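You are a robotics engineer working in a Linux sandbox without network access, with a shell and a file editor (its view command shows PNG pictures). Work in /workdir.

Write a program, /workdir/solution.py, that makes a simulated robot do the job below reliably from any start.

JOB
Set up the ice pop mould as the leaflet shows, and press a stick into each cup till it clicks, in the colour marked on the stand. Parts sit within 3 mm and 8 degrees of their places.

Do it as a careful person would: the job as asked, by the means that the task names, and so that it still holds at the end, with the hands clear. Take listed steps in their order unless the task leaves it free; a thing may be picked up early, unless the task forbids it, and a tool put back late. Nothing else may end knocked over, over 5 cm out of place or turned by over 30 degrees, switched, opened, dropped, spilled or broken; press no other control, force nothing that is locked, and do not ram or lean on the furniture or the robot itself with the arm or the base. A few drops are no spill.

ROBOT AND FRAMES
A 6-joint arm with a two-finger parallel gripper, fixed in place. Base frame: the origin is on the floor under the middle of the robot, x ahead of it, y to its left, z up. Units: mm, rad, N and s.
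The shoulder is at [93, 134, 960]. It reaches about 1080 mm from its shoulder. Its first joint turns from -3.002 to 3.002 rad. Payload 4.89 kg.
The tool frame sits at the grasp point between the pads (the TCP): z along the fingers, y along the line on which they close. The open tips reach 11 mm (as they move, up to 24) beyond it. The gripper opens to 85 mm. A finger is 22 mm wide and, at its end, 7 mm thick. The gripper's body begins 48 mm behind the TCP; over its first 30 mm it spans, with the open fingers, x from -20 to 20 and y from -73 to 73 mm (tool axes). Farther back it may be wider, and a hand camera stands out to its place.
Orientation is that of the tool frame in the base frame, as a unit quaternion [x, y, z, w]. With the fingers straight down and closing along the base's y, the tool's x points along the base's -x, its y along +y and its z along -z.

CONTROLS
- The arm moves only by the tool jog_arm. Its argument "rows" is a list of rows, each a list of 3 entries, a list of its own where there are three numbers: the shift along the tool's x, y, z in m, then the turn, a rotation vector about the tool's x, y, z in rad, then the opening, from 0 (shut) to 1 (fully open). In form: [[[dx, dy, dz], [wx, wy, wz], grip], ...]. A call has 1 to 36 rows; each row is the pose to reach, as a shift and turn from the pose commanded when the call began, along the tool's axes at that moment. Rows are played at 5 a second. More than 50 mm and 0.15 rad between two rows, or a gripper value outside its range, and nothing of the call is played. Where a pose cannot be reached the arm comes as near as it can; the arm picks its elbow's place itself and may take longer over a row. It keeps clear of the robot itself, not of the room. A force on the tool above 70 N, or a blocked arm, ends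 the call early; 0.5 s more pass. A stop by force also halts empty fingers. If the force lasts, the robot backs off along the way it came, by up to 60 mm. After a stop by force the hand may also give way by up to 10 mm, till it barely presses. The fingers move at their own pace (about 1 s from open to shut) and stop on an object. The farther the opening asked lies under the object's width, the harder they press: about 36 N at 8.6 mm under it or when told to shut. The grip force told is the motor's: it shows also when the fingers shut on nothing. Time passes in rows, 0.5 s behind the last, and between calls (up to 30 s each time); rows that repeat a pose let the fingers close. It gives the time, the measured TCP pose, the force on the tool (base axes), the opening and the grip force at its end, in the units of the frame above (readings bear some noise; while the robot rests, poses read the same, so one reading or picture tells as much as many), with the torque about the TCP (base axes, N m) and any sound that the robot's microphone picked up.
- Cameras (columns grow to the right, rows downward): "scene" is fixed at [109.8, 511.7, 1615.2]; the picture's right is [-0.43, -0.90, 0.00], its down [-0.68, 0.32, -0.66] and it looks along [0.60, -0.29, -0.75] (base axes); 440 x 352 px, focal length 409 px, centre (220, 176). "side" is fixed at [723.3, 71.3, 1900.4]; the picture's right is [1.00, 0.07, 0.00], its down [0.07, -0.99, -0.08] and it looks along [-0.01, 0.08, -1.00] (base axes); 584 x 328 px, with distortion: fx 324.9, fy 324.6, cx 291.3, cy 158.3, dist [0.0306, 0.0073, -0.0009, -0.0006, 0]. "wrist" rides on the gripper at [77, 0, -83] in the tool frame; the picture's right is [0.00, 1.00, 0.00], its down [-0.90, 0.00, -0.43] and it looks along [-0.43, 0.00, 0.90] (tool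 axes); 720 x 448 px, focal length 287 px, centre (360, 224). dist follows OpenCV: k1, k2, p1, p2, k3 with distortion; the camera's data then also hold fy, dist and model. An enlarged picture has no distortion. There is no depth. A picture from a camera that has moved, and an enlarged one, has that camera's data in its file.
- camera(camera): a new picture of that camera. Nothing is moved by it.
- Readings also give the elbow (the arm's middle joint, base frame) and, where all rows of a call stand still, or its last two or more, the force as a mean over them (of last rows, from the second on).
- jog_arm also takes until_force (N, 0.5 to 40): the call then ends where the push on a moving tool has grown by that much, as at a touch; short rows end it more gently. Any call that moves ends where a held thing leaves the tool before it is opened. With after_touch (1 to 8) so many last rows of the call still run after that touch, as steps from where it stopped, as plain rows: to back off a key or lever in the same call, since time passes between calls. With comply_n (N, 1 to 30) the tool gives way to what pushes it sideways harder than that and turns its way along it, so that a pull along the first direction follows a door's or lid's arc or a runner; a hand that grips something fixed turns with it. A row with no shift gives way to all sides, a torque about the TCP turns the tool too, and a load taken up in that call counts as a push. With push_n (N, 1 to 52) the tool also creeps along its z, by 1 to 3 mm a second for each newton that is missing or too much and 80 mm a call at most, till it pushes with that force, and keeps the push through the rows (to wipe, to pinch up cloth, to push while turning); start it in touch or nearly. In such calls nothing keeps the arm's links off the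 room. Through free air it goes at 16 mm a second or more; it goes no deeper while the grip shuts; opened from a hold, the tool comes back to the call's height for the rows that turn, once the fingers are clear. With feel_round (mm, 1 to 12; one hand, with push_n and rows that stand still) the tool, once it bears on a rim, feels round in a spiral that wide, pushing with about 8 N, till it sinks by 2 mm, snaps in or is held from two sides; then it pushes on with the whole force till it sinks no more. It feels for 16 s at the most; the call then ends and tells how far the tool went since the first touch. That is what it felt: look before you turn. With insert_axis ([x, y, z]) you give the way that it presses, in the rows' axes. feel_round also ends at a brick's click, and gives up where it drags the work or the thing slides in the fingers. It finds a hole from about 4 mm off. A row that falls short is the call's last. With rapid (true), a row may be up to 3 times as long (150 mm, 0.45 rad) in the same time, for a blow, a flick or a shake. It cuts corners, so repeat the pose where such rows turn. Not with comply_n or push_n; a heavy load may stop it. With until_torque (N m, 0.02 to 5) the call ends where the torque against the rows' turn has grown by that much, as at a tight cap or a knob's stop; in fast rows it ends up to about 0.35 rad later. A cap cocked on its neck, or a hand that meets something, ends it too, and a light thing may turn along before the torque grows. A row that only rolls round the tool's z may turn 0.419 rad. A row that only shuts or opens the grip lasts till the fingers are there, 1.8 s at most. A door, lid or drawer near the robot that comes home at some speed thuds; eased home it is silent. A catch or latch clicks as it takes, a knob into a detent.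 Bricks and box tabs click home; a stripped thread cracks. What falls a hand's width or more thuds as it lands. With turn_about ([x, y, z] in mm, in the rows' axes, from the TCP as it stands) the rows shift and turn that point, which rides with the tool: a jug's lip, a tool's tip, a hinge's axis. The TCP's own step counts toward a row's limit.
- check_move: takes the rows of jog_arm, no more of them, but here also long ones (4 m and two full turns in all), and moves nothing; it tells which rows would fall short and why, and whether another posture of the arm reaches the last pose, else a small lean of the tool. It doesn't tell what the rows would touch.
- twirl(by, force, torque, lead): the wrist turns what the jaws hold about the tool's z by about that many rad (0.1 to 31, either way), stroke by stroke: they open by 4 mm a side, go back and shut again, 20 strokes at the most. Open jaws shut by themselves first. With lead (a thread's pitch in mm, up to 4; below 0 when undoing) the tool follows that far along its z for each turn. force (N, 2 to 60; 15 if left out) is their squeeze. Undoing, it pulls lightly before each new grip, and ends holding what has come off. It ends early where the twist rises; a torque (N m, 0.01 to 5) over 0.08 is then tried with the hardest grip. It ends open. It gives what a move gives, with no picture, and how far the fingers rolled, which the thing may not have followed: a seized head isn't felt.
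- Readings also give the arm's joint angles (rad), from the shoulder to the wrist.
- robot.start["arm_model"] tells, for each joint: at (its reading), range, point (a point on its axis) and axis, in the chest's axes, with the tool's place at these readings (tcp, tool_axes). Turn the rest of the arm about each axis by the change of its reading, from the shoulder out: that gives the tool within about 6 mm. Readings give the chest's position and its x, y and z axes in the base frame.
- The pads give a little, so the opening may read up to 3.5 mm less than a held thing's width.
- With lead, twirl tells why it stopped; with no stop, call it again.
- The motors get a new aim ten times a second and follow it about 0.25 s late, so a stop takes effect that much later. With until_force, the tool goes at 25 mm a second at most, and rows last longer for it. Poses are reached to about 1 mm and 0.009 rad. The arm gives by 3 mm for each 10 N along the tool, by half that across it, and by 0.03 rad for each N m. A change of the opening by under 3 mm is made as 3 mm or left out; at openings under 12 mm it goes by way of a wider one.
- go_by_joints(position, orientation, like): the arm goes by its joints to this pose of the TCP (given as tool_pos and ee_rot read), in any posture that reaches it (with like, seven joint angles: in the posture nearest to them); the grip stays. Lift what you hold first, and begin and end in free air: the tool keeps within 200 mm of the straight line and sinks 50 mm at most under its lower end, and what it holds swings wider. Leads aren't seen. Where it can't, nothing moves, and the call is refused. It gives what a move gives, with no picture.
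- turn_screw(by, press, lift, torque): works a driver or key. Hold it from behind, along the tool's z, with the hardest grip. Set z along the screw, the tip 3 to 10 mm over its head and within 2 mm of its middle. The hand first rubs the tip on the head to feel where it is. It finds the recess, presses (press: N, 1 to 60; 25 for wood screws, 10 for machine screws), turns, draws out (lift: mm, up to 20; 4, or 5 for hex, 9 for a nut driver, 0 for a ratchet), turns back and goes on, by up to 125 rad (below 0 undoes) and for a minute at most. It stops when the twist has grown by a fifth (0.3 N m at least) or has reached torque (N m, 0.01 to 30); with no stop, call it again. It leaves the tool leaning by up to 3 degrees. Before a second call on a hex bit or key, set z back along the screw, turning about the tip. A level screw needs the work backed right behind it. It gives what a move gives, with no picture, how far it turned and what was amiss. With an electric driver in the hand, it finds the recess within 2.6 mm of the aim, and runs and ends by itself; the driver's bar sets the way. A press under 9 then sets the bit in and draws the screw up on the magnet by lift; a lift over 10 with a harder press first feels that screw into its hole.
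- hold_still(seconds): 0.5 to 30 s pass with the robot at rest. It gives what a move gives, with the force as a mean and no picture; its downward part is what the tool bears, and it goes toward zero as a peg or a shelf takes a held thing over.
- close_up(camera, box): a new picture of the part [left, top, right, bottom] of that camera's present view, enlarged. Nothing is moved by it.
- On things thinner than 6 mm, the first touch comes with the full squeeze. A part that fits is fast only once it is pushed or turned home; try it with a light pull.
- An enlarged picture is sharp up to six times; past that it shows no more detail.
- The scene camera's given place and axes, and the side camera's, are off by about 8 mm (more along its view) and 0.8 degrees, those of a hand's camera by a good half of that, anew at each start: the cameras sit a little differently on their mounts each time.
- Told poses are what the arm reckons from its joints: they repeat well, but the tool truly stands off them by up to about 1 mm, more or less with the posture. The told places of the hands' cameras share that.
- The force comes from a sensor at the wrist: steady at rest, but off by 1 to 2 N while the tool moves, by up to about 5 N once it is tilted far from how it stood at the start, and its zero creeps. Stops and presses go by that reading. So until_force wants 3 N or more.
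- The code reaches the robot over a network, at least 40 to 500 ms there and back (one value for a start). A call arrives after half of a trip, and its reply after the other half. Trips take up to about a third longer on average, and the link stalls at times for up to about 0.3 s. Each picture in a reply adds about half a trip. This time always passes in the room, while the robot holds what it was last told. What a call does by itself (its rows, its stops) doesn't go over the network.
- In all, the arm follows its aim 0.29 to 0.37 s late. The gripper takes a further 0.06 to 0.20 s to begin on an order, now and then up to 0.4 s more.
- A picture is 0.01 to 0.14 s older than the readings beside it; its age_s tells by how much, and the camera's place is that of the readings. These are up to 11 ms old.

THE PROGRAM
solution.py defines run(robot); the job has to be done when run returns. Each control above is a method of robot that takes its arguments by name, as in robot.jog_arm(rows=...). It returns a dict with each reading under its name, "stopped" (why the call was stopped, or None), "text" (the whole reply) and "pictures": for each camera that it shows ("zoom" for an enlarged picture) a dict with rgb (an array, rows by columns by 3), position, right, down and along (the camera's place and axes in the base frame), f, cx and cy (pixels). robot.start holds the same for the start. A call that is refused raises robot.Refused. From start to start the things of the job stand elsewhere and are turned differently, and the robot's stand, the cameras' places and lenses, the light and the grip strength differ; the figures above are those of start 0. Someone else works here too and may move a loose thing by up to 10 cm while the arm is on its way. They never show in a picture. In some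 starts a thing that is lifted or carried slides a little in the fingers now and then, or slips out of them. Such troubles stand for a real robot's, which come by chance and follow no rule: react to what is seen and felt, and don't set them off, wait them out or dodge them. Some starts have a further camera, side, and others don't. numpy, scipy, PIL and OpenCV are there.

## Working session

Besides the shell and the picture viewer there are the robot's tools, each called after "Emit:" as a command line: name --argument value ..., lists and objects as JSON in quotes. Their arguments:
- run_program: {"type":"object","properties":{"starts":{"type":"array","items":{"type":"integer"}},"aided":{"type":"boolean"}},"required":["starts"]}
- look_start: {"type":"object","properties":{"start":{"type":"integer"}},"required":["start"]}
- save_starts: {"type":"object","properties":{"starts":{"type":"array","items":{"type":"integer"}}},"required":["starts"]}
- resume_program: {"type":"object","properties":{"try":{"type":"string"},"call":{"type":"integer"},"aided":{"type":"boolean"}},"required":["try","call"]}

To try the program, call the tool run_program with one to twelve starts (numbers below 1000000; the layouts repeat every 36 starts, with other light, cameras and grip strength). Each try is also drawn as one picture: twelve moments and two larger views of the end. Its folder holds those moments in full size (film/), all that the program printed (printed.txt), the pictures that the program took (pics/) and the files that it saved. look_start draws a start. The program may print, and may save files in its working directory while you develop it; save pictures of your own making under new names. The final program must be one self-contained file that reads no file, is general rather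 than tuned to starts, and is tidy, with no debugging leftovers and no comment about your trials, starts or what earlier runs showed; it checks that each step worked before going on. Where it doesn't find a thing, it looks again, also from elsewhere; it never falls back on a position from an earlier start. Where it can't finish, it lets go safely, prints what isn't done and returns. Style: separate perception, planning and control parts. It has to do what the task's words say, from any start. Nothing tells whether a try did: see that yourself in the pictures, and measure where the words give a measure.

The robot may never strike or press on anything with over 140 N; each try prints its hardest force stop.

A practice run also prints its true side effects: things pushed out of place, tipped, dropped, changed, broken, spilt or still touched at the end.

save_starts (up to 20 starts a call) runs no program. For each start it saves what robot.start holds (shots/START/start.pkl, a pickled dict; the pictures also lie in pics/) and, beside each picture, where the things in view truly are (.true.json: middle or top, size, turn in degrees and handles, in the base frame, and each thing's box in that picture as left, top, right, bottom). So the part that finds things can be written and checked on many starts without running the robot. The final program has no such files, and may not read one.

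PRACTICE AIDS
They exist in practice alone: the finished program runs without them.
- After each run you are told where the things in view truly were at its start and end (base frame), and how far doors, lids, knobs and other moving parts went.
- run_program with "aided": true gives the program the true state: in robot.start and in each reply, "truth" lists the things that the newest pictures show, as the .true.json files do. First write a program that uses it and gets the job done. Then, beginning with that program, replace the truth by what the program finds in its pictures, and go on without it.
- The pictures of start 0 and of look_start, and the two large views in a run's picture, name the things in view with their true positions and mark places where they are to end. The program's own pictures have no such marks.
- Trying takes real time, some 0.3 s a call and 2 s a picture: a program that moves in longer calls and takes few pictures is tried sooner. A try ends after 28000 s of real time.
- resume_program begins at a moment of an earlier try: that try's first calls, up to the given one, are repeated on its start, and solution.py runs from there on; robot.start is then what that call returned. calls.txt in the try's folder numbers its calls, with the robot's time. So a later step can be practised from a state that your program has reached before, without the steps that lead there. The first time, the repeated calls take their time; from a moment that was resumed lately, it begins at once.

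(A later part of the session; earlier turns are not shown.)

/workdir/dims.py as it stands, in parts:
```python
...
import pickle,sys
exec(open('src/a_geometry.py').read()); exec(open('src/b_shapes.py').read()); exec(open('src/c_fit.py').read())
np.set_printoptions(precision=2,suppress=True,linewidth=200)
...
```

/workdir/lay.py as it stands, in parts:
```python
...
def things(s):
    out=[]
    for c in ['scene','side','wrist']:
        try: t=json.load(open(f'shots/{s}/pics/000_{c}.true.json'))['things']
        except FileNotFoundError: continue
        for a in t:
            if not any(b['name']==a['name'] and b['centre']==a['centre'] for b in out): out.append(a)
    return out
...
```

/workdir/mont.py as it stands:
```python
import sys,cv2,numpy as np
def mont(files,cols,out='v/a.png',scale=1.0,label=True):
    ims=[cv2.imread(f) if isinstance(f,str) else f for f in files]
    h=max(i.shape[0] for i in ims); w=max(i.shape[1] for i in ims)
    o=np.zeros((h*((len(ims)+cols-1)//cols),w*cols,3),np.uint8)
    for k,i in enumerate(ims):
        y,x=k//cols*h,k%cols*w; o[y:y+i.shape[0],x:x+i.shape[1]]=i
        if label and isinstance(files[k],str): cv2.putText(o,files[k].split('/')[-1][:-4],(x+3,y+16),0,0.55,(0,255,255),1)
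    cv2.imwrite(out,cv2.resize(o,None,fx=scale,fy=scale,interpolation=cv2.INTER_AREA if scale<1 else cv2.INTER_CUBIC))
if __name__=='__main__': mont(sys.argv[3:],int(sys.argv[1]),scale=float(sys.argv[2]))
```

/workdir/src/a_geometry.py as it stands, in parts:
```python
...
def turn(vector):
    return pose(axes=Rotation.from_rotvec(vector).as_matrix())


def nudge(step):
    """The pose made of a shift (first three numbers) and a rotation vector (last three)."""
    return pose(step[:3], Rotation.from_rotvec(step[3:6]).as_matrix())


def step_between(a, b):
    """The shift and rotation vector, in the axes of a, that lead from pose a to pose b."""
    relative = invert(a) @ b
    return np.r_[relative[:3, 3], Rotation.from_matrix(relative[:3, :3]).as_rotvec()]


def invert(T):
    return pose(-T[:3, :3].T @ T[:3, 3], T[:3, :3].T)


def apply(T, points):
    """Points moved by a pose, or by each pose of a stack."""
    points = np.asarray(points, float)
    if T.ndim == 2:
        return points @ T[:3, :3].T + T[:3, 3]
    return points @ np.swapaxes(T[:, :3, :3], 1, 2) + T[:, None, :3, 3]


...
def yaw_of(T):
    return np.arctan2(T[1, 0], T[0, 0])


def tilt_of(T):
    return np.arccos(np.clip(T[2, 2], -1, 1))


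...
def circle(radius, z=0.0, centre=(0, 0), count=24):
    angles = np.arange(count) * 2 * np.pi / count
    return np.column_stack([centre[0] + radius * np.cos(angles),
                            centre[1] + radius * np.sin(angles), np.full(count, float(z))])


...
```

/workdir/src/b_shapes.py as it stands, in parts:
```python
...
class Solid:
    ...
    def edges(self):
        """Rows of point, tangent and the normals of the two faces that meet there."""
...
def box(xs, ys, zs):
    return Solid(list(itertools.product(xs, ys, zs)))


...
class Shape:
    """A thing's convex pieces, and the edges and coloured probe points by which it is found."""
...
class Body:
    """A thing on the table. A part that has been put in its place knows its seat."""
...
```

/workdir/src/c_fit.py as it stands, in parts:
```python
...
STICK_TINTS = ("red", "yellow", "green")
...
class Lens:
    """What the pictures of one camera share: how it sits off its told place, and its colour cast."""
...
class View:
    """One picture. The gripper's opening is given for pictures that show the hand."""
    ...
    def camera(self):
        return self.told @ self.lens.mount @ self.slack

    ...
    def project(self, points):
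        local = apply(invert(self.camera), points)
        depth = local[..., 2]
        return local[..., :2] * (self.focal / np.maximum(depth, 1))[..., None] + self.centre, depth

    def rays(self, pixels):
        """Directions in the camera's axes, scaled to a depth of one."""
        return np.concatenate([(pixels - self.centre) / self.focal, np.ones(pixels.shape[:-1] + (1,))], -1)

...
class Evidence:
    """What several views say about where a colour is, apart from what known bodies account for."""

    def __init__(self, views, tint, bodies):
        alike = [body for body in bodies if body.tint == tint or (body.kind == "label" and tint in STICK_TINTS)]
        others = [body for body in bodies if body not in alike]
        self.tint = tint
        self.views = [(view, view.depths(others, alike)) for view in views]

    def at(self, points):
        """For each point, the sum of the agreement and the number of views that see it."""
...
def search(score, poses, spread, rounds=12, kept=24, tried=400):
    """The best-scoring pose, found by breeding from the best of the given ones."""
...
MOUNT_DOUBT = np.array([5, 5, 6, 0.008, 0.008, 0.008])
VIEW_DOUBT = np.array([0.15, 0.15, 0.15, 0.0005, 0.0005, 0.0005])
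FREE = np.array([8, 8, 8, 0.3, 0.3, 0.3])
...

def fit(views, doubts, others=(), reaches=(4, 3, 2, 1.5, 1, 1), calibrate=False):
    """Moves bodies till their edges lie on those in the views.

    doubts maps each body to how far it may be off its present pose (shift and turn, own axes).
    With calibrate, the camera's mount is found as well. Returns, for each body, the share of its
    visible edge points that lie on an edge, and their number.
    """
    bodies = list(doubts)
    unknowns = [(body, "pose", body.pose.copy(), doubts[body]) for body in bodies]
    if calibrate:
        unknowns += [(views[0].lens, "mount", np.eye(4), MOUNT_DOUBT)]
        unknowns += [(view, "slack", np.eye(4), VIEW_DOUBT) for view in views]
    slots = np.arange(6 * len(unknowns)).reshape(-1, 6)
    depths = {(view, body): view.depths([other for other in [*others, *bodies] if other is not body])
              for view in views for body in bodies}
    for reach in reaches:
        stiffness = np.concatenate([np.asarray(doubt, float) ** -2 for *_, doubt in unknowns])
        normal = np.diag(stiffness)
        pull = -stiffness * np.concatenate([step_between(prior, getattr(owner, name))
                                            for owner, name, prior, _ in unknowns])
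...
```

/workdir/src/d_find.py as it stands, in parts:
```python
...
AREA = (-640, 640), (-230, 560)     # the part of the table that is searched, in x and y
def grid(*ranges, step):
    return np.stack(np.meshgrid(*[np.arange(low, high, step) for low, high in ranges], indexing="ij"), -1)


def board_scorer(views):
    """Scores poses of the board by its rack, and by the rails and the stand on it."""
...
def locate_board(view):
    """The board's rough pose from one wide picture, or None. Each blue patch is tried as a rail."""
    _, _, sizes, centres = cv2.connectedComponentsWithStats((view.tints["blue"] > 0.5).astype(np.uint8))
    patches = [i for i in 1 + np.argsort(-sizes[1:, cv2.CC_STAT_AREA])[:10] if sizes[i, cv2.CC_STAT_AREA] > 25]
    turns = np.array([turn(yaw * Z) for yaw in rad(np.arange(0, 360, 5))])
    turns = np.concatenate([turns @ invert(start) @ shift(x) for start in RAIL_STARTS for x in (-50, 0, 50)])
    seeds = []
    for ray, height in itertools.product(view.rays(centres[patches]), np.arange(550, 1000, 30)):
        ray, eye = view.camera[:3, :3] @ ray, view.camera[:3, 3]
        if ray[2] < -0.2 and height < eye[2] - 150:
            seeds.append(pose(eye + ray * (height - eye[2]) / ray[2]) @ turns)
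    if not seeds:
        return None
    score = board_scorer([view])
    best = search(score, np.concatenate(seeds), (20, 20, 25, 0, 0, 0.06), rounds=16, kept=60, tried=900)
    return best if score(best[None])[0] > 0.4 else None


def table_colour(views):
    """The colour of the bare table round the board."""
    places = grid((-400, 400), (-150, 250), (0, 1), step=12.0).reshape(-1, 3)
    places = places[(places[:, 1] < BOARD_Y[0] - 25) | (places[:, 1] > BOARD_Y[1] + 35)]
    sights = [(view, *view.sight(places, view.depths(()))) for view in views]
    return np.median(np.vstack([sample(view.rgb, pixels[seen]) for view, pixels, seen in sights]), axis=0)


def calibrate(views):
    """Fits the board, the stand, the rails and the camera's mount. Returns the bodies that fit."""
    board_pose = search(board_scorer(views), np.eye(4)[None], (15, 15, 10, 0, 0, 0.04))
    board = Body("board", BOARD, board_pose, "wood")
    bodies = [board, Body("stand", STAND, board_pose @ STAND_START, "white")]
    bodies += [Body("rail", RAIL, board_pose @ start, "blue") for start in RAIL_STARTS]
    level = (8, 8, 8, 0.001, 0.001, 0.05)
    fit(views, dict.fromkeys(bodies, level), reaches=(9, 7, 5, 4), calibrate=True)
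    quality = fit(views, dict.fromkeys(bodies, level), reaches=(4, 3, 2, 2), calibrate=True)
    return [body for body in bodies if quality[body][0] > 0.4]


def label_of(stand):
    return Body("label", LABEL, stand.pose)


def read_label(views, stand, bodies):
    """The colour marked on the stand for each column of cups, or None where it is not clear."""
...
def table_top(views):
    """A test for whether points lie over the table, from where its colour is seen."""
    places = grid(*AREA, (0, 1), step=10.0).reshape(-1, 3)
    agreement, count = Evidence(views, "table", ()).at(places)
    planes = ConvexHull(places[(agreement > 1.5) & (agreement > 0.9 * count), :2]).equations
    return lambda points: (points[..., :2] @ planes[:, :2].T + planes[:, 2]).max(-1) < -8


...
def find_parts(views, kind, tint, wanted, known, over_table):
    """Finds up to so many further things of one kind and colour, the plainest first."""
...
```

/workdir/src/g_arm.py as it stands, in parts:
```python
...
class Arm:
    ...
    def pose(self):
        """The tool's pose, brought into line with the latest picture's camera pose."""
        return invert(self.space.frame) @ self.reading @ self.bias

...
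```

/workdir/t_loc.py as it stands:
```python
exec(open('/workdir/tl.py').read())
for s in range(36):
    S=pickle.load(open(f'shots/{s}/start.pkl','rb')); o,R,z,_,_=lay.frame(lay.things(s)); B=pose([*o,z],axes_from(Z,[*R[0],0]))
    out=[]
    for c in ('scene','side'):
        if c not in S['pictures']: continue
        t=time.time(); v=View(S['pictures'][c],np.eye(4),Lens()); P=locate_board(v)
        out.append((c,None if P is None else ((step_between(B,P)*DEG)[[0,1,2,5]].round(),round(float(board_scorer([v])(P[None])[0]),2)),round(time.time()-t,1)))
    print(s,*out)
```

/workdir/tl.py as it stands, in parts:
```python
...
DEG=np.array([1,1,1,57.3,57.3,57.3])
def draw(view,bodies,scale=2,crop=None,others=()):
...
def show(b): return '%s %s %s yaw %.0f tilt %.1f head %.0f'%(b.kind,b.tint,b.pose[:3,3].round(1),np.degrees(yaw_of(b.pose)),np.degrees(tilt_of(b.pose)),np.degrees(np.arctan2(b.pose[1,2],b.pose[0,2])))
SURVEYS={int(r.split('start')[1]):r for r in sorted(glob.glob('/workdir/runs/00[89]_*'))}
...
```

```bash
cd /workdir && python3 - <<'E'
s=open('src/d_find.py').read()
s=s.replace('''    score = board_scorer([view])
    best = search(score, np.concatenate(seeds), (20, 20, 25, 0, 0, 0.06), rounds=16, kept=60, tried=900)
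''','''    score = board_scorer([view])
    best = search(score, np.concatenate(seeds), (20, 20, 25, 0, 0, 0.06), rounds=8, kept=60, tried=900)
    seeds = [pose(share * (eye - best[:3, 3]) + x * best[:3, 0]) @ best
             for share in np.linspace(-0.1, 0.2, 31) for x in range(-60, 61, 15)]
    best = search(score, np.array(seeds), (10, 10, 10, 0, 0, 0.03))
''')
s=s.replace('''    seeds = []
    for ray, height in itertools.product(view.rays(centres[patches]), np.arange(550, 1000, 30)):
        ray, eye = view.camera[:3, :3] @ ray, view.camera[:3, 3]
        if ray[2] < -0.2 and height < eye[2] - 150:
            seeds.append(pose(eye + ray * (height - eye[2]) / ray[2]) @ turns)
''','''    eye, rays = view.camera[:3, 3], view.rays(centres[patches]) @ view.camera[:3, :3].T
    seeds = [pose(eye + ray * (height - eye[2]) / ray[2]) @ turns
             for ray in rays[rays[:, 2] < -0.2] for height in np.arange(550, min(1000, eye[2] - 150), 30)]
''')
open('src/d_find.py','w').write(s)
E
cat > t_find.py <<'E'
exec(open('/workdir/tl.py').read())
VERB='-v' in sys.argv
def survey(s):
    L=pickle.load(open(SURVEYS[s]+'/log.pkl','rb')); lens=Lens(); t0=time.time()
    B=L['B']@nudge(np.random.default_rng(s).normal(size=6)*[8,8,6,0,0,0.02])
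    V=[View(e['pic'],B,lens,85) for e in L['log']]
    lens.gain=TABLE_COLOUR/table_colour(V)
    bodies=calibrate(V); b0=bodies[0].pose; b0=pose(b0[:3,3],turn(yaw_of(b0)*Z)[:3,:3]); B=B@b0
    for v in V: v.told=invert(b0)@v.told
    for b in bodies: b.pose=invert(b0)@b.pose
    print('==',s,len(bodies),'frame',step_between(L['B'],B)*DEG,'mount',step_between(np.eye(4),lens.mount)*DEG,'%.1fs'%(time.time()-t0))
    if VERB: [print(show(b)) for b in bodies]
    stand=bodies[1]; print('label',read_label(V,stand,bodies)); bodies.append(label_of(stand)); over=table_top(V)
    for kind,tint,n in [('stick',t,2) for t in STICK_TINTS]+[('cup','white',6)]:
        bodies+=find_parts(V,kind,tint,n,bodies,over)
    T=lay.things(s); out=[]
    for b in bodies[5:]:
        c=apply(B,b.middle); t=min([t for t in T if b.kind in t['name']],key=lambda t:np.linalg.norm(t['centre']-c))
        out.append('%s %.1f/%.0f'%(b.tint[0],np.linalg.norm(t['centre']-c),np.degrees(tilt_of(b.pose))-t['tilt']))
    print(len(out),' | '.join(out),'%.1fs'%(time.time()-t0))
    pickle.dump((B,[(b.kind,b.tint,b.pose) for b in bodies]),open(f'v/found{s}.pkl','wb'))
    return V,bodies
if __name__=='__main__':
  for s in [int(a) for a in sys.argv[1:] if a[0]!='-'] or SURVEYS:
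    V,bodies=survey(s)
  mont([draw(V[i],bodies)[:640] for i in (1,2,4)],1)
E
python3 t_loc.py | awk 'NR==22||NR==28||NR==1||NR==6'; python3 t_find.py 1 -v
```

```text
0 ('scene', (array([ 21.,  11., -26.,  -0.]), 0.64), 0.5) ('side', (array([ 7., -5.,  3.,  0.]), 1.0), 0.7)
5 ('scene', (array([ 28.,  11., -32.,  -2.]), 0.62), 0.4) ('side', (array([-1.,  7.,  7., -0.]), 0.88), 0.5)
21 ('scene', (array([ 146.,   40., -121.,   -0.]), 0.58), 0.4) ('side', (array([-5., -8., -9., -1.]), 0.99), 0.4)
27 ('scene', (array([ 17.,   2., -78.,  -0.]), 0.78), 0.5) ('side', (array([ 22.,  26., -41.,   0.]), 0.92), 0.5)
== 1 4 frame [ 2.3  -3.8  -7.39  0.    0.   -0.11] mount [-0.84 -2.88 -6.32  0.07 -0.1   0.15] 1.0s
board wood [0. 0. 0.] yaw 0 tilt 0.1 head 87
stand white [1.3 0.9 8.4] yaw -0 tilt 0.0 head 56
rail blue [-224.2  102.7   23.7] yaw 0 tilt 0.0 head 140
rail blue [226.3 102.   24.3] yaw -0 tilt 0.0 head -2
label ['red', 'yellow', 'green']
    stick red [314. -14.  80.] 0.94 stick red [310.3 -10.4  70.5] yaw 118 tilt 11.8 head -4 0.46 0.89 3.31
    stick red [128. 184.  26.] 0.68 stick red [128.7 180.5  18.7] yaw 28 tilt 110.6 head 55 0.39 0.71 5.74
    stick red [236. 376.  86.] 0.18 stick red [246.4 433.1 125.2] yaw 70 tilt 85.6 head -57 0.0 0.0 0.0
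    stick yellow [ 104. -140.   20.] 0.83 stick yellow [ 110.2 -132.9   22.2] yaw -127 tilt 104.2 head -125 0.55 0.81 5.93
    stick yellow [ 194. -146.   26.] 0.77 stick yellow [ 192.  -138.7   23.9] yaw 171 tilt 108.4 head -56 0.49 0.72 6.83
    stick green [242. 172.  20.] 0.9 stick green [241.3 175.6  19.3] yaw 41 tilt 109.7 head -48 0.45 0.88 5.9
    stick green [ 296. -104.   20.] 0.8 stick green [ 304.  -103.7   21.3] yaw -3 tilt 106.1 head -171 0.54 0.86 4.57
    cup white [ 38. 112.  74.] 0.59 cup white [ 39.5 113.9   8.8] yaw -87 tilt 1.0 head 147 0.52 0.82 6.97
    cup white [-220.   22.   44.] 0.54 cup white [-221.7   23.3    9.2] yaw -61 tilt 0.3 head 79 0.64 0.86 4.78
    cup white [-58.  94.  86.] 0.52 cup white [-57.8 101.5  13.5] yaw 29 tilt 1.4 head 116 0.48 0.8 5.78
    cup white [-226. -140.   86.] 0.5 cup white [-228.5 -137.1    2.5] yaw 122 tilt 0.6 head 92 0.64 0.9 4.19
    cup white [-358.  -14.   26.] 0.49 cup white [-358.   -13.1    1.7] yaw 80 tilt 1.0 head 121 0.47 0.92 3.19
    cup white [-262.  -56.   68.] 0.48 cup white [-269.7  -55.     9.8] yaw -11 tilt 0.6 head 92 0.68 0.86 3.81
10 r 11.5/12 | y 6.9/0 | g 9.9/-2 | g 8.0/-1 | w 9.6/1 | w 8.5/0 | w 6.3/1 | w 6.9/1 | w 7.2/1 | w 8.0/1 7.5s
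```

View /workdir/v/a.png

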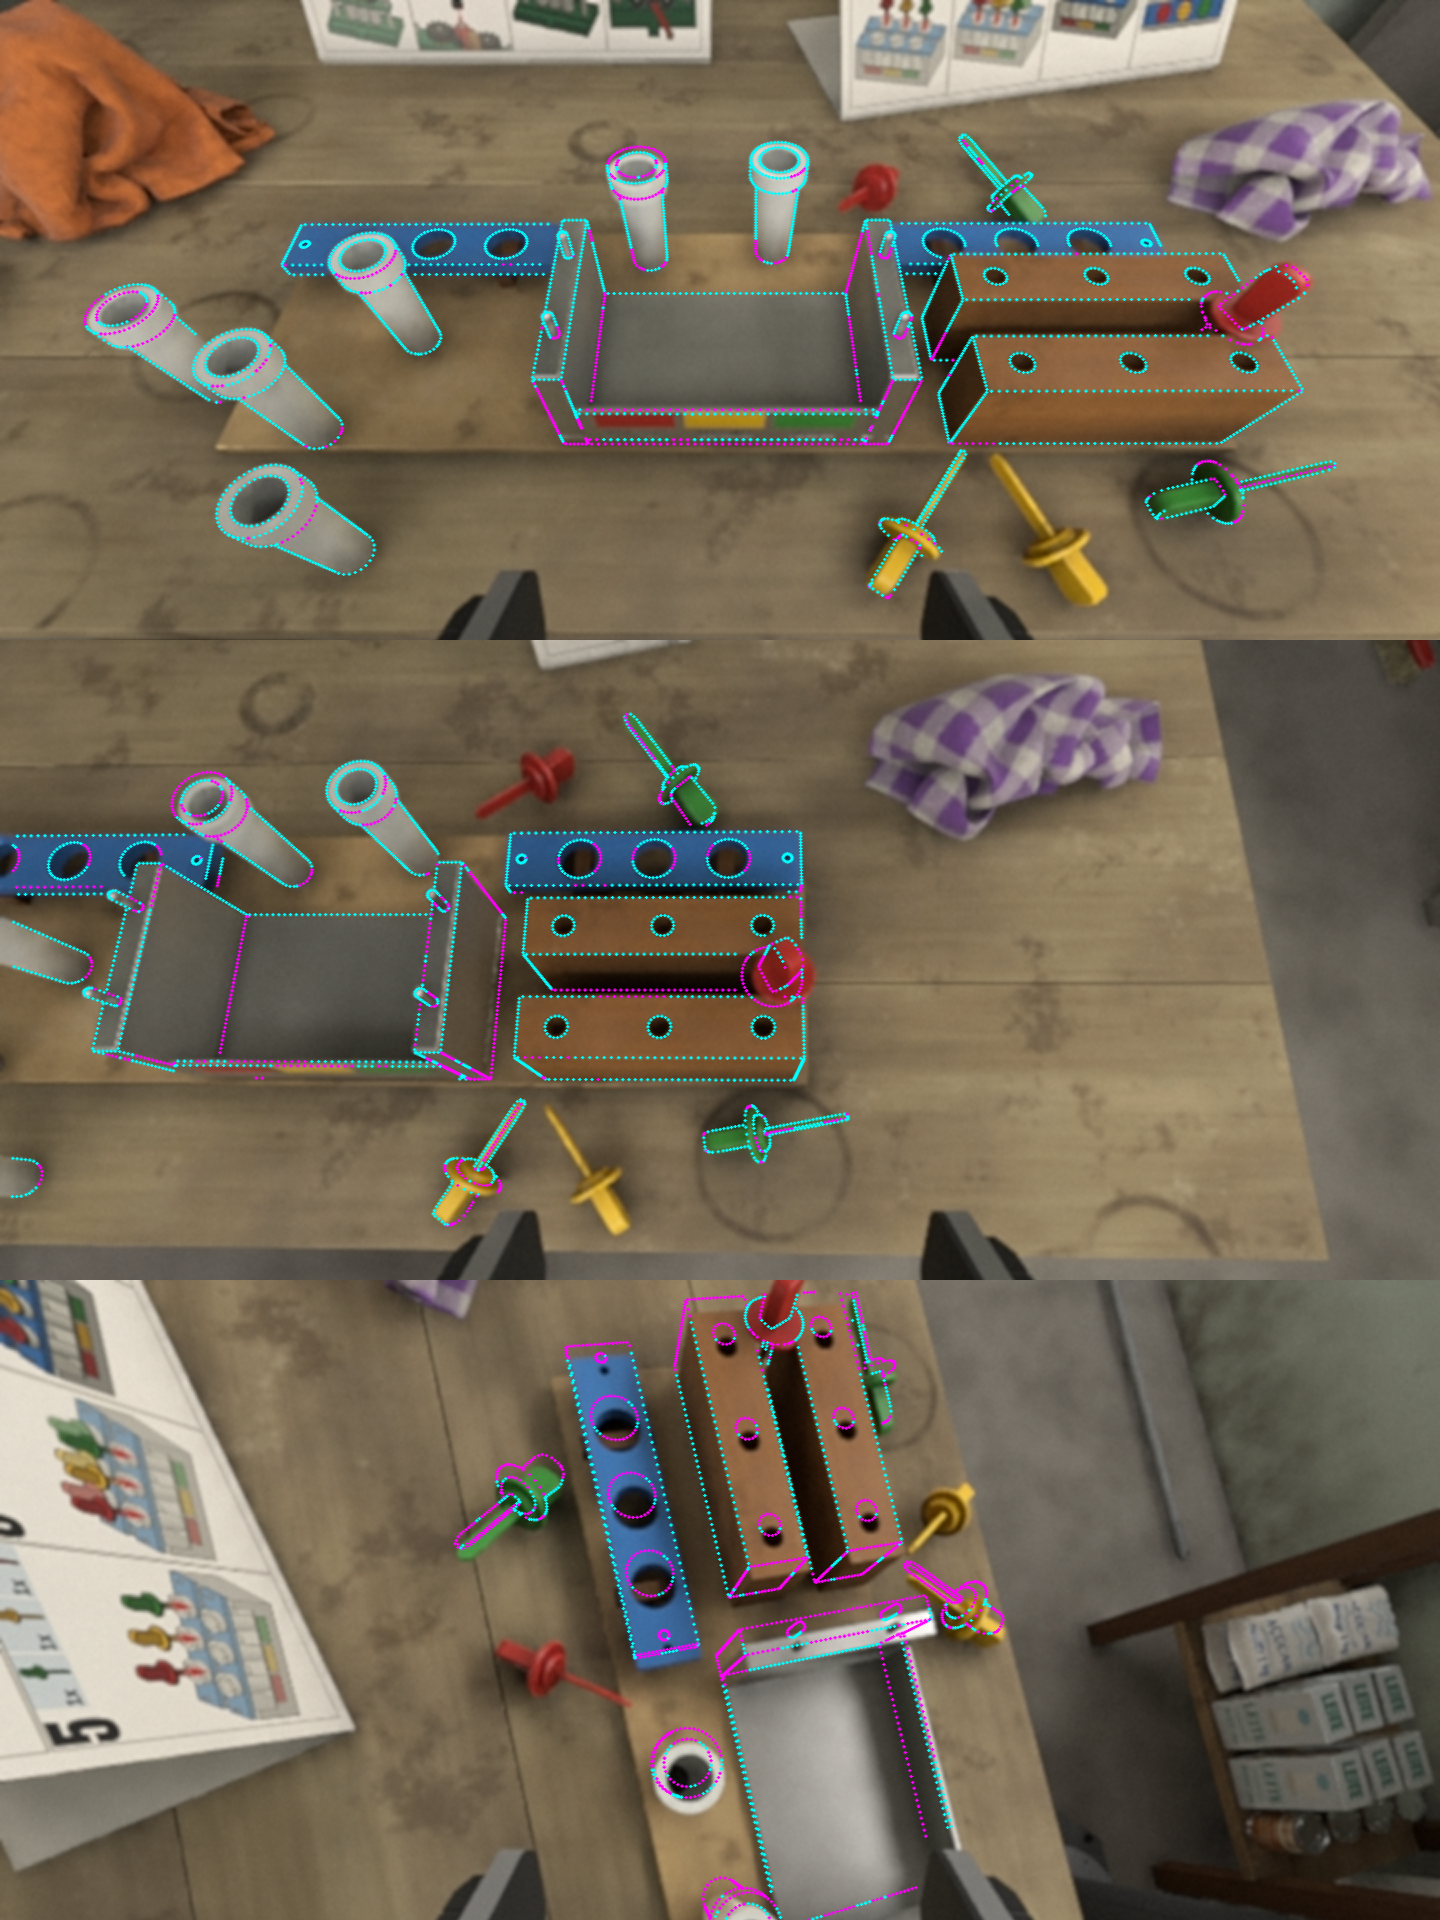

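```bash
cd /workdir && python3 - <<'E'
s=open('src/c_fit.py').read()
s=s.replace("reaches=(4, 3, 2, 1.5, 1, 1), calibrate=False):","reaches=(4, 3, 2, 1.5, 1, 1), slack=0):")
s=s.replace("""    With calibrate, the camera's mount is found as well. Returns, for each body, the share of its
    visible edge points that lie on an edge, and their number.""","""    With slack, the camera's mount is found as well, and each view may be off by about that much.
    Returns, for each body, the share of its visible edge points that lie on an edge, and their number.""")
s=s.replace("if calibrate:","if slack:").replace('np.eye(4), VIEW_DOUBT)','np.eye(4), slack * VIEW_DOUBT)')
s=s.replace("VIEW_DOUBT = np.array([0.15, 0.15, 0.15, 0.0005, 0.0005, 0.0005])","VIEW_DOUBT = np.array([1, 1, 1, 0.003, 0.003, 0.003])")
open('src/c_fit.py','w').write(s)
s=open('src/d_find.py').read()
s=s.replace('''    level = (8, 8, 8, 0.001, 0.001, 0.05)
    fit(views, dict.fromkeys(bodies, level), reaches=(9, 7, 5, 4), calibrate=True)
    quality = fit(views, dict.fromkeys(bodies, level), reaches=(4, 3, 2, 2), calibrate=True)
''','''    for slack, reaches in ((8, (14, 14, 11, 9, 7, 5, 4)), (1, (8, 6, 4, 3)), (0.15, (4, 3, 2, 2))):
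        doubt = (0.05, 0.05, 0.05, 1e-4, 1e-4, 1e-4) if slack > 1 else (8, 8, 8, 1e-4, 1e-4, 0.05)
        quality = fit(views, dict.fromkeys(bodies, doubt), reaches=reaches, slack=slack)
''')
open('src/d_find.py','w').write(s)
E
python3 t_find.py
```

```text
== 0 4 frame [-0.25  0.1  -0.38  0.    0.   -0.03] mount [-2.45  0.78 -5.97  0.24 -0.57  0.22] 1.6s
label [None, 'yellow', 'green']
12 r 0.2/1 | r 1.4/-0 | y 1.4/1 | y 0.5/0 | g 0.9/1 | g 0.4/-0 | w 0.3/0 | w 1.0/0 | w 0.7/0 | w 0.7/0 | w 0.4/0 | w 0.7/0 9.1s
== 1 4 frame [-0.86 -1.   -1.7   0.    0.   -0.  ] mount [ -2.42  -3.9  -11.11   0.58  -0.24  -0.01] 1.6s
label ['red', 'yellow', 'green']
12 r 1.6/1 | r 2.2/0 | y 1.6/-0 | y 1.8/-0 | g 2.0/-0 | g 2.3/-1 | w 1.1/0 | w 1.7/0 | w 3.3/1 | w 1.2/1 | w 1.3/0 | w 1.4/1 7.8s
== 2 4 frame [ 0.53  0.59 -0.52  0.    0.    0.05] mount [-2.74 -1.56 -3.9  -0.2  -0.24  0.23] 1.5s
label [None, 'yellow', 'green']
12 r 1.4/-1 | r 1.9/-2 | y 1.1/1 | y 0.8/0 | g 1.4/0 | g 0.8/1 | w 0.5/0 | w 0.7/0 | w 0.2/0 | w 0.5/-0 | w 0.6/0 | w 0.3/0 8.4s
== 3 4 frame [ 0.23  0.62 -0.12  0.    0.    0.  ] mount [-1.85 -1.83 -4.68 -0.28 -0.25 -0.43] 1.7s
label ['red', 'yellow', 'green']
12 r 1.5/1 | r 0.8/-1 | y 0.6/-0 | y 0.6/-1 | g 1.1/0 | g 1.6/-1 | w 0.5/0 | w 0.6/0 | w 0.5/0 | w 0.6/0 | w 0.6/0 | w 0.4/0 8.7s
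== 4 4 frame [-0.68  0.21 -0.68  0.    0.    0.01] mount [ 0.91  2.56 -7.3  -0.41 -0.37  0.51] 1.6s
label ['red', 'yellow', 'green']
12 r 1.0/1 | r 0.6/1 | y 1.4/-0 | y 0.2/-0 | g 0.9/-0 | g 1.2/-0 | w 1.0/0 | w 0.3/0 | w 0.9/0 | w 0.6/0 | w 0.6/0 | w 1.3/0 8.1s
== 5 4 frame [ 0.58  0.54 -0.11  0.    0.   -0.1 ] mount [-4.31  2.4   5.39 -0.51  0.35  0.23] 1.6s
label ['red', 'yellow', 'green']
12 r 1.1/0 | r 1.4/1 | y 1.6/1 | y 1.1/0 | g 1.3/0 | g 1.7/-0 | w 0.5/0 | w 1.1/0 | w 0.2/0 | w 0.6/0 | w 0.8/0 | w 0.7/0 8.4s
== 12 4 frame [-1.03  1.14 -0.65  0.    0.   -0.01] mount [ 2.57 -0.99 -5.88 -0.32 -0.1  -0.13] 1.4s
label ['red', 'yellow', 'green']
12 r 1.8/3 | r 2.0/-1 | y 0.9/0 | y 1.7/-0 | g 2.4/1 | g 2.3/0 | w 1.2/1 | w 1.7/0 | w 1.7/0 | w 1.7/0 | w 1.3/0 | w 1.3/0 8.2s
== 14 4 frame [-0.34  1.15 -1.39  0.    0.   -0.05] mount [-2.09 -4.96 -6.52 -0.21 -0.29  0.72] 1.6s
label ['red', 'yellow', 'green']
12 r 0.7/1 | r 0.7/-1 | y 0.6/1 | y 0.5/-0 | g 1.7/-0 | g 0.6/1 | w 0.6/0 | w 0.6/0 | w 0.6/0 | w 0.3/1 | w 0.5/0 | w 0.4/0 8.2s
== 19 4 frame [-2.12  0.45  0.45  0.    0.    0.16] mount [ 5.24  3.25 -0.73 -0.4   0.23 -0.29] 1.6s
label ['red', 'yellow', 'green']
12 r 2.7/0 | r 2.2/-0 | y 2.4/-0 | y 3.3/0 | g 1.6/-0 | g 6.3/12 | w 3.2/0 | w 3.6/0 | w 3.2/0 | w 3.4/0 | w 4.0/1 | w 3.6/0 8.0s
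== 24 4 frame [-0.35 -1.02 -0.58  0.    0.   -0.01] mount [-3.39  0.24  4.66 -0.18 -0.26 -0.1 ] 1.5s
label ['red', 'yellow', 'green']
12 r 1.3/-0 | r 1.5/-1 | y 1.4/1 | y 1.6/-0 | g 1.5/1 | g 1.9/-0 | w 1.9/0 | w 1.6/0 | w 2.1/0 | w 1.9/0 | w 2.1/0 | w 1.3/0 8.4s
== 27 4 frame [ 0.01 -1.01 -0.21  0.    0.   -0.  ] mount [ 0.23 -2.67 -3.14 -0.11 -0.17  0.09] 1.7s
label ['red', 'yellow', 'green']
12 r 0.8/-1 | r 2.0/-0 | y 1.8/1 | y 1.2/-1 | g 1.0/0 | g 1.1/1 | w 1.2/0 | w 1.3/0 | w 1.3/0 | w 1.3/-0 | w 1.2/0 | w 1.0/0 8.4s
== 30 4 frame [-0.01  0.23 -0.27  0.    0.    0.03] mount [ 5.65 -0.79  8.88 -0.68 -0.07  0.59] 1.6s
label ['red', 'yellow', 'green']
12 r 0.6/-0 | r 1.1/-0 | y 1.3/1 | y 0.6/0 | g 0.8/1 | g 1.4/0 | w 1.1/0 | w 1.3/0 | w 0.8/0 | w 0.4/0 | w 1.1/0 | w 1.1/0 8.2s
```

```bash
cd /workdir && cat > t_fing.py <<'E'
exec(open('/workdir/tl.py').read())
ims=[]
for s in (0,3,19,30):
    L=pickle.load(open(SURVEYS[s]+'/log.pkl','rb')); lens=Lens(); V=[View(e['pic'],L['B'],lens,85) for e in L['log']]
    lens.gain=TABLE_COLOUR/table_colour(V); calibrate(V)
    v=V[2]; k=4; im=cv2.resize((np.sqrt(v.rgb[...,::-1]/255.)*300).clip(0,255).astype('u1'),None,fx=k,fy=k,interpolation=cv2.INTER_CUBIC)
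    for sg in (-1,1):
        b=box((-11,11),(sg*42.5,sg*50),(11-37.5,11))
        for a in v.project(apply(v.tool,b.edges()[:,0]))[0]: cv2.circle(im,tuple(((a*k-0.5)*8).astype(int)),8,(255,0,255),-1,cv2.LINE_AA,3)
    ims.append(np.hstack([im[260*k:400*k,190*k:290*k],im[260*k:400*k,440*k:540*k]]))
mont(ims,2)
E
python3 t_fing.py
```

```text
(no output)
```

View /workdir/v/a.png

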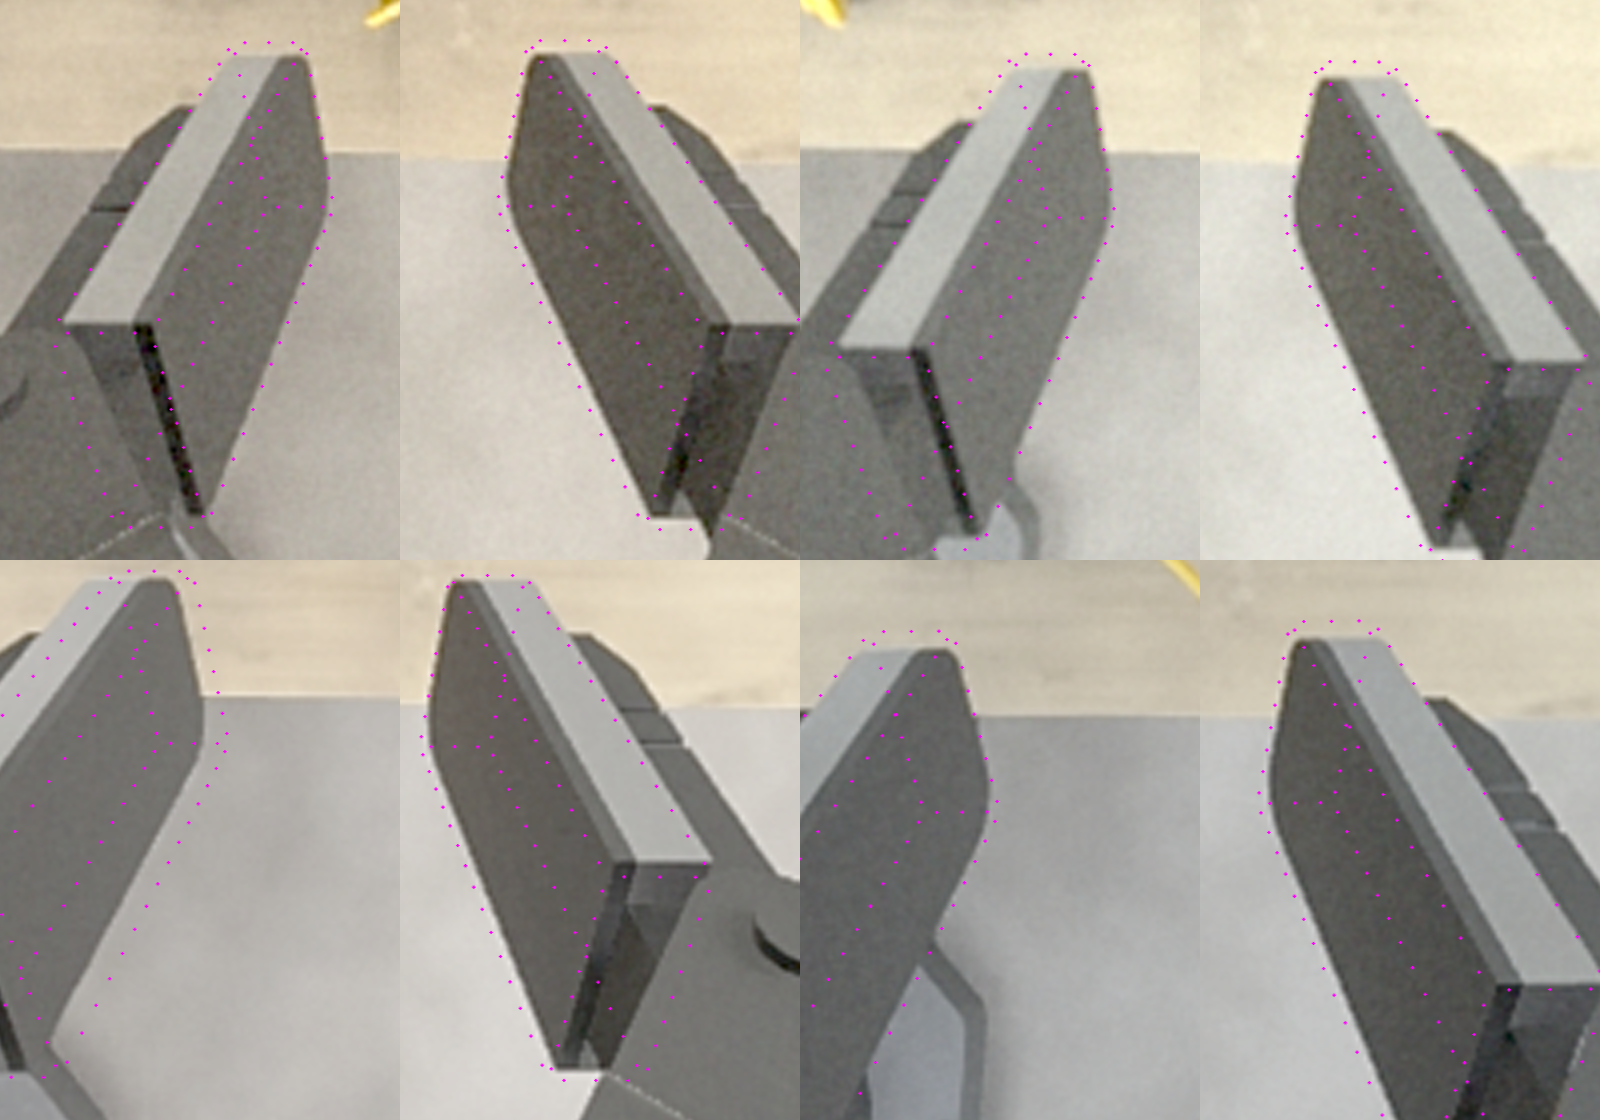

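```bash
cd /workdir && cat > t_cal.py <<'E'
exec(open('/workdir/tl.py').read())
for s in (19,1,12,24,0):
    L=pickle.load(open(SURVEYS[s]+'/log.pkl','rb')); lens=Lens(); V=[View(e['pic'],L['B'],lens,85) for e in L['log']]
    lens.gain=TABLE_COLOUR/table_colour(V); bodies=calibrate(V)
    for sl in (0.15,0.15,1,1,0.15,0.05):
        q=fit(V,dict.fromkeys(bodies,(8,8,8,1e-4,1e-4,.05)),reaches=(3,2,2,1.5),slack=sl)
        print(s,sl,step_between(np.eye(4),lens.mount)*DEG,bodies[0].pose[:3,3],np.array([x[0] for x in q.values()]),np.std([step_between(np.eye(4),v.slack)*DEG for v in V],0))
E
python3 t_cal.py
```

```text
19 0.15 [ 5.76  4.34  0.8  -0.36  0.27 -0.21] [-1.25  0.36 -0.59] [0.89 0.63 0.89 0.89] [0.06 0.03 0.04 0.01 0.01 0.01]
19 0.15 [ 5.78  4.55  1.03 -0.34  0.28 -0.21] [-1.21  0.36 -0.77] [0.9  0.64 0.89 0.9 ] [0.06 0.03 0.04 0.01 0.01 0.01]
19 1 [ 5.9   4.42  1.19 -0.33  0.27 -0.12] [-0.73  0.7  -1.05] [0.9  0.65 0.89 0.9 ] [0.26 0.21 0.33 0.07 0.05 0.02]
19 1 [ 5.92  4.41  1.22 -0.33  0.27 -0.12] [-0.71  0.71 -1.11] [0.9  0.65 0.89 0.9 ] [0.27 0.22 0.34 0.07 0.06 0.02]
19 0.15 [ 5.78  4.57  1.04 -0.34  0.28 -0.21] [-1.21  0.36 -0.78] [0.9  0.64 0.89 0.9 ] [0.05 0.03 0.04 0.01 0.01 0.01]
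19 0.05 [ 5.77  4.5   1.33 -0.36  0.28 -0.21] [-1.24  0.31 -0.92] [0.9  0.64 0.89 0.9 ] [0.01 0.01 0.   0.   0.   0.  ]
1 0.15 [ -2.4   -4.33 -11.26   0.55  -0.25  -0.03] [-1.14 -0.64 -1.33] [0.74 0.58 0.76 0.78] [0.05 0.06 0.06 0.01 0.01 0.  ]
1 0.15 [ -2.4   -4.35 -11.22   0.55  -0.25  -0.03] [-1.16 -0.6  -1.34] [0.74 0.58 0.76 0.78] [0.05 0.06 0.06 0.01 0.01 0.  ]
1 1 [ -2.12  -4.55 -10.08   0.51  -0.27  -0.05] [-0.78 -0.48 -2.68] [0.74 0.58 0.76 0.78] [0.33 0.26 0.38 0.04 0.06 0.02]
1 1 [-2.07 -4.53 -9.89  0.51 -0.28 -0.05] [-0.74 -0.47 -2.91] [0.74 0.58 0.76 0.78] [0.35 0.27 0.4  0.05 0.06 0.02]
1 0.15 [ -2.39  -4.32 -11.21   0.56  -0.25  -0.03] [-1.16 -0.61 -1.35] [0.74 0.58 0.76 0.78] [0.05 0.06 0.06 0.01 0.01 0.01]
1 0.05 [ -2.32  -4.2  -10.93   0.57  -0.26  -0.03] [-1.23 -0.55 -1.57] [0.73 0.58 0.75 0.78] [0.01 0.02 0.01 0.   0.   0.  ]
12 0.15 [ 2.56 -1.   -5.83 -0.32 -0.1  -0.13] [-1.04  1.17 -0.68] [0.77 0.59 0.79 0.79] [0.05 0.05 0.02 0.01 0.01 0.01]
12 0.15 [ 2.55 -1.   -5.82 -0.32 -0.1  -0.13] [-1.05  1.18 -0.69] [0.77 0.59 0.79 0.79] [0.05 0.05 0.02 0.01 0.01 0.01]
12 1 [ 3.   -0.89 -5.32 -0.33 -0.15 -0.16] [-0.61  0.81 -1.5 ] [0.77 0.59 0.8  0.79] [0.38 0.25 0.32 0.06 0.05 0.03]
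12 1 [ 3.06 -0.88 -5.23 -0.32 -0.15 -0.16] [-0.58  0.79 -1.65] [0.77 0.59 0.8  0.79] [0.4  0.24 0.33 0.06 0.05 0.03]
12 0.15 [ 2.58 -0.99 -5.84 -0.32 -0.11 -0.13] [-1.04  1.16 -0.68] [0.77 0.59 0.79 0.79] [0.06 0.05 0.02 0.01 0.01 0.01]
12 0.05 [ 2.33 -1.03 -5.59 -0.33 -0.07 -0.13] [-1.09  1.26 -0.77] [0.76 0.59 0.79 0.79] [0.01 0.01 0.   0.   0.   0.  ]
24 0.15 [-3.4   0.24  4.71 -0.18 -0.26 -0.1 ] [-0.36 -1.01 -0.61] [0.77 0.63 0.84 0.88] [0.05 0.04 0.04 0.01 0.01 0.  ]
24 0.15 [-3.4   0.24  4.72 -0.18 -0.26 -0.1 ] [-0.36 -1.01 -0.62] [0.77 0.63 0.84 0.88] [0.05 0.04 0.04 0.01 0.01 0.  ]
24 1 [-3.13  0.03  4.87 -0.2  -0.27 -0.06] [-0.04 -0.94 -1.08] [0.77 0.64 0.84 0.89] [0.14 0.22 0.45 0.06 0.05 0.02]
24 1 [-3.12  0.02  4.94 -0.2  -0.27 -0.06] [-0.02 -0.93 -1.18] [0.77 0.64 0.84 0.88] [0.15 0.21 0.46 0.07 0.05 0.02]
24 0.15 [-3.39  0.25  4.71 -0.18 -0.26 -0.1 ] [-0.36 -1.02 -0.62] [0.77 0.63 0.84 0.88] [0.05 0.05 0.04 0.01 0.01 0.  ]
24 0.05 [-3.54  0.46  4.92 -0.15 -0.23 -0.1 ] [-0.42 -1.   -0.71] [0.77 0.63 0.83 0.88] [0.01 0.01 0.01 0.   0.   0.  ]
0 0.15 [-2.45  0.77 -6.    0.24 -0.57  0.22] [-0.26  0.1  -0.37] [0.75 0.64 0.88 0.88] [0.04 0.03 0.03 0.   0.01 0.01]
0 0.15 [-2.45  0.76 -5.99  0.24 -0.57  0.22] [-0.26  0.1  -0.37] [0.75 0.64 0.88 0.88] [0.04 0.03 0.03 0.   0.01 0.01]
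0 1 [-2.48  0.86 -5.35  0.24 -0.55  0.21] [-0.1   0.12 -1.19] [0.75 0.64 0.88 0.88] [0.24 0.26 0.33 0.05 0.03 0.01]
0 1 [-2.48  0.87 -5.21  0.24 -0.55  0.21] [-0.08  0.13 -1.36] [0.75 0.64 0.88 0.88] [0.25 0.27 0.35 0.05 0.03 0.01]
0 0.15 [-2.45  0.77 -5.99  0.24 -0.57  0.22] [-0.26  0.11 -0.38] [0.75 0.64 0.88 0.88] [0.04 0.03 0.03 0.   0.01 0.01]
0 0.05 [-2.4   0.65 -5.96  0.22 -0.58  0.22] [-0.26  0.09 -0.38] [0.75 0.64 0.88 0.87] [0.01 0.01 0.   0.   0.   0.  ]
```

```bash
cd /workdir && python3 - <<'E'
s=open('src/d_find.py').read()
s=s.replace("(1, (8, 6, 4, 3)), (0.15, (4, 3, 2, 2))):","(1, (8, 6, 4, 3)), (0.3, (4, 4, 3, 3)), (0.3, (3, 2, 2, 1.5))):")
s+='''class Heap:
    """Things of unknown shape, kept as the distance to them from each point of a grid."""
    STEP = 10.0

    def __init__(self, places, filled):
        self.origin, self.points = places[0, 0, 0], places[filled]
        self.distances = ndimage.distance_transform_edt(~filled) * self.STEP - self.STEP / 2
        self.low, self.high = self.points.min(0) - self.STEP / 2, self.points.max(0) + self.STEP / 2
        self.points = np.array([self.low, self.high])

    def gap(self, points):
        cells = ((points - self.origin) / self.STEP).T
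        return ndimage.map_coordinates(self.distances, cells, order=1, mode="nearest")


def find_clutter(views, known, over_table):
    """Whatever else stands on the table, up to the height at which some view sees past it."""
    places = grid(*AREA, (5, 340), step=Heap.STEP)
    evidence = Evidence(views, "table", known, blank=known)
    agreement, count = evidence.at(places)
    covered = over_table(places[:, :, 0]) & (count[:, :, 0] > 0) & (agreement[:, :, 0] < 0.3)
    covered = ndimage.binary_opening(covered, np.ones((3, 3)))
    filled = covered[..., None] & np.logical_and.accumulate(agreement < 0.5, axis=2)
    return [Body("clutter", Shape(plain=[Heap(places, filled)]), np.eye(4))] if filled.any() else []


'''
open('src/d_find.py','w').write(s)
s=open('src/c_fit.py').read()
s=s.replace('''    def __init__(self, views, tint, bodies):
        alike = [body for body in bodies if body.tint == tint or (body.kind == "label" and tint in STICK_TINTS)]
''','''    def __init__(self, views, tint, bodies, blank=()):
        alike = [body for body in bodies
                 if body.tint == tint or body in blank or (body.kind == "label" and tint in STICK_TINTS)]
''')
open('src/c_fit.py','w').write(s)
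s=open('t_find.py').read()
s=s.replace("    pickle.dump((B,","""    cl=find_clutter(V,bodies,over); h=(cl[0].shape.solids[0].distances<0).sum(2).T[::-1]
    im=cv2.resize(cv2.applyColorMap((h*7).astype('u1'),cv2.COLORMAP_JET),None,fx=5,fy=5,interpolation=0)
    for b in bodies:
        for so in b.shape.solids:
            p=apply(b.pose,so.points); cv2.polylines(im,[cv2.convexHull(np.c_[(p[:,0]+645)/2,(555-p[:,1])/2].astype('i4'))],True,(255,255,255))
    cv2.putText(im,str(s),(5,380),0,0.7,(0,255,255)); MAPS.append(im)
    pickle.dump((B,cl[0].shape.solids[0].distances<0,""").replace("def survey","MAPS=[]\ndef survey").replace("  mont([draw(V[i],bodies)[:640] for i in (1,2,4)],1)","  mont(MAPS,3,scale=0.8)")
open('t_find.py','w').write(s)
E
python3 t_find.py | grep -v label | cut -c1-170
```

```text
== 0 4 frame [-0.23  0.11 -0.45  0.    0.   -0.02] mount [-2.5   0.83 -5.97  0.25 -0.57  0.22] 1.8s
12 r 0.4/0 | r 0.6/-1 | y 1.4/1 | y 0.4/0 | g 0.8/1 | g 0.5/0 | w 0.2/0 | w 1.0/0 | w 0.8/0 | w 0.7/0 | w 0.4/0 | w 0.7/0 8.6s
== 1 4 frame [-0.93 -0.74 -1.55  0.    0.   -0.  ] mount [ -2.31  -4.34 -11.29   0.54  -0.26  -0.03] 1.7s
12 r 1.4/1 | r 2.1/0 | y 1.4/0 | y 1.7/-0 | g 2.0/0 | g 1.9/-0 | w 1.0/0 | w 1.6/0 | w 1.4/0 | w 1.6/1 | w 1.2/0 | w 1.3/1 8.1s
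== 2 4 frame [ 0.6   0.61 -0.59  0.    0.    0.03] mount [-2.84 -1.4  -3.87 -0.17 -0.23  0.24] 1.8s
12 r 1.5/-0 | r 1.5/-1 | y 1.1/1 | y 0.7/0 | g 1.4/0 | g 0.9/1 | w 0.6/0 | w 0.3/0 | w 0.7/0 | w 0.6/-0 | w 0.5/0 | w 0.4/0 8.4s
== 3 4 frame [ 0.23  0.56 -0.25  0.    0.    0.02] mount [-1.98 -1.77 -4.57 -0.27 -0.23 -0.44] 1.9s
12 r 1.4/1 | r 1.9/2 | y 0.5/-0 | y 0.5/-0 | g 1.2/0 | g 1.8/-1 | w 0.4/0 | w 0.4/0 | w 0.4/0 | w 0.6/0 | w 0.6/0 | w 0.4/0 7.9s
== 4 4 frame [-0.63  0.19 -0.81  0.    0.    0.  ] mount [ 0.83  2.68 -7.23 -0.4  -0.36  0.51] 1.7s
12 r 1.0/1 | r 0.1/1 | y 1.4/-0 | y 0.3/-0 | g 0.9/-0 | g 1.2/-0 | w 1.1/0 | w 0.5/0 | w 1.0/0 | w 0.7/0 | w 0.7/0 | w 1.4/0 7.7s
== 5 4 frame [ 0.56  0.51 -0.32  0.    0.   -0.08] mount [-4.35  2.4   5.52 -0.51  0.35  0.22] 1.7s
12 r 1.1/0 | r 1.4/0 | y 1.4/1 | y 1.0/0 | g 1.6/-0 | g 1.6/-0 | w 0.5/0 | w 1.0/0 | w 0.3/1 | w 0.5/0 | w 0.6/0 | w 0.7/0 8.2s
== 12 4 frame [-0.95  1.08 -0.74  0.    0.    0.01] mount [ 2.74 -0.97 -5.93 -0.32 -0.13 -0.14] 1.8s
12 r 1.6/2 | r 1.9/-0 | y 0.8/0 | y 1.5/-0 | g 2.5/1 | g 2.4/0 | w 1.2/1 | w 1.6/0 | w 2.1/0 | w 1.7/0 | w 1.3/0 | w 1.4/0 8.6s
== 14 4 frame [-0.34  1.16 -1.45  0.    0.   -0.02] mount [-2.07 -5.07 -6.58 -0.23 -0.3   0.7 ] 1.9s
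12 r 0.6/1 | r 0.7/-1 | y 0.6/1 | y 0.5/-0 | g 1.7/-0 | g 0.8/1 | w 0.5/0 | w 0.7/0 | w 0.6/0 | w 0.3/1 | w 0.5/0 | w 0.5/0 9.0s
== 19 4 frame [-2.26  0.64  0.14  0.    0.    0.11] mount [ 4.93  3.51 -0.12 -0.36  0.28 -0.27] 1.8s
12 r 2.9/-2 | r 2.4/-1 | y 3.3/0 | y 2.4/-0 | g 1.8/-1 | g 6.8/20 | w 2.7/0 | w 3.2/0 | w 2.7/0 | w 2.8/0 | w 3.6/0 | w 3.2/0 8.2s
== 24 4 frame [-0.31 -1.01 -0.62  0.    0.   -0.  ] mount [-3.27  0.14  4.58 -0.19 -0.27 -0.09] 1.9s
12 r 1.2/-0 | r 1.5/-1 | y 1.4/1 | y 1.6/-0 | g 1.3/1 | g 1.9/-0 | w 1.9/0 | w 1.5/0 | w 1.9/0 | w 2.1/0 | w 2.1/0 | w 1.2/0 8.4s
== 27 4 frame [ 0.09 -0.89 -0.05  0.    0.   -0.01] mount [ 0.14 -2.64 -3.3  -0.09 -0.15  0.1 ] 1.8s
12 r 1.9/-0 | r 0.6/-1 | y 1.8/1 | y 1.1/-1 | g 0.9/0 | g 0.9/0 | w 1.1/0 | w 1.2/0 | w 1.4/0 | w 1.3/-0 | w 1.1/0 | w 1.1/0 8.3s
== 30 4 frame [ 0.01  0.28 -0.41  0.    0.    0.02] mount [ 5.56 -0.77  8.93 -0.68 -0.05  0.59] 1.9s
12 r 0.8/-1 | r 1.2/-0 | y 1.2/1 | y 0.5/0 | g 0.6/1 | g 1.5/0 | w 1.1/0 | w 1.3/0 | w 0.8/0 | w 0.3/0 | w 1.2/0 | w 1.2/0 8.1s
```

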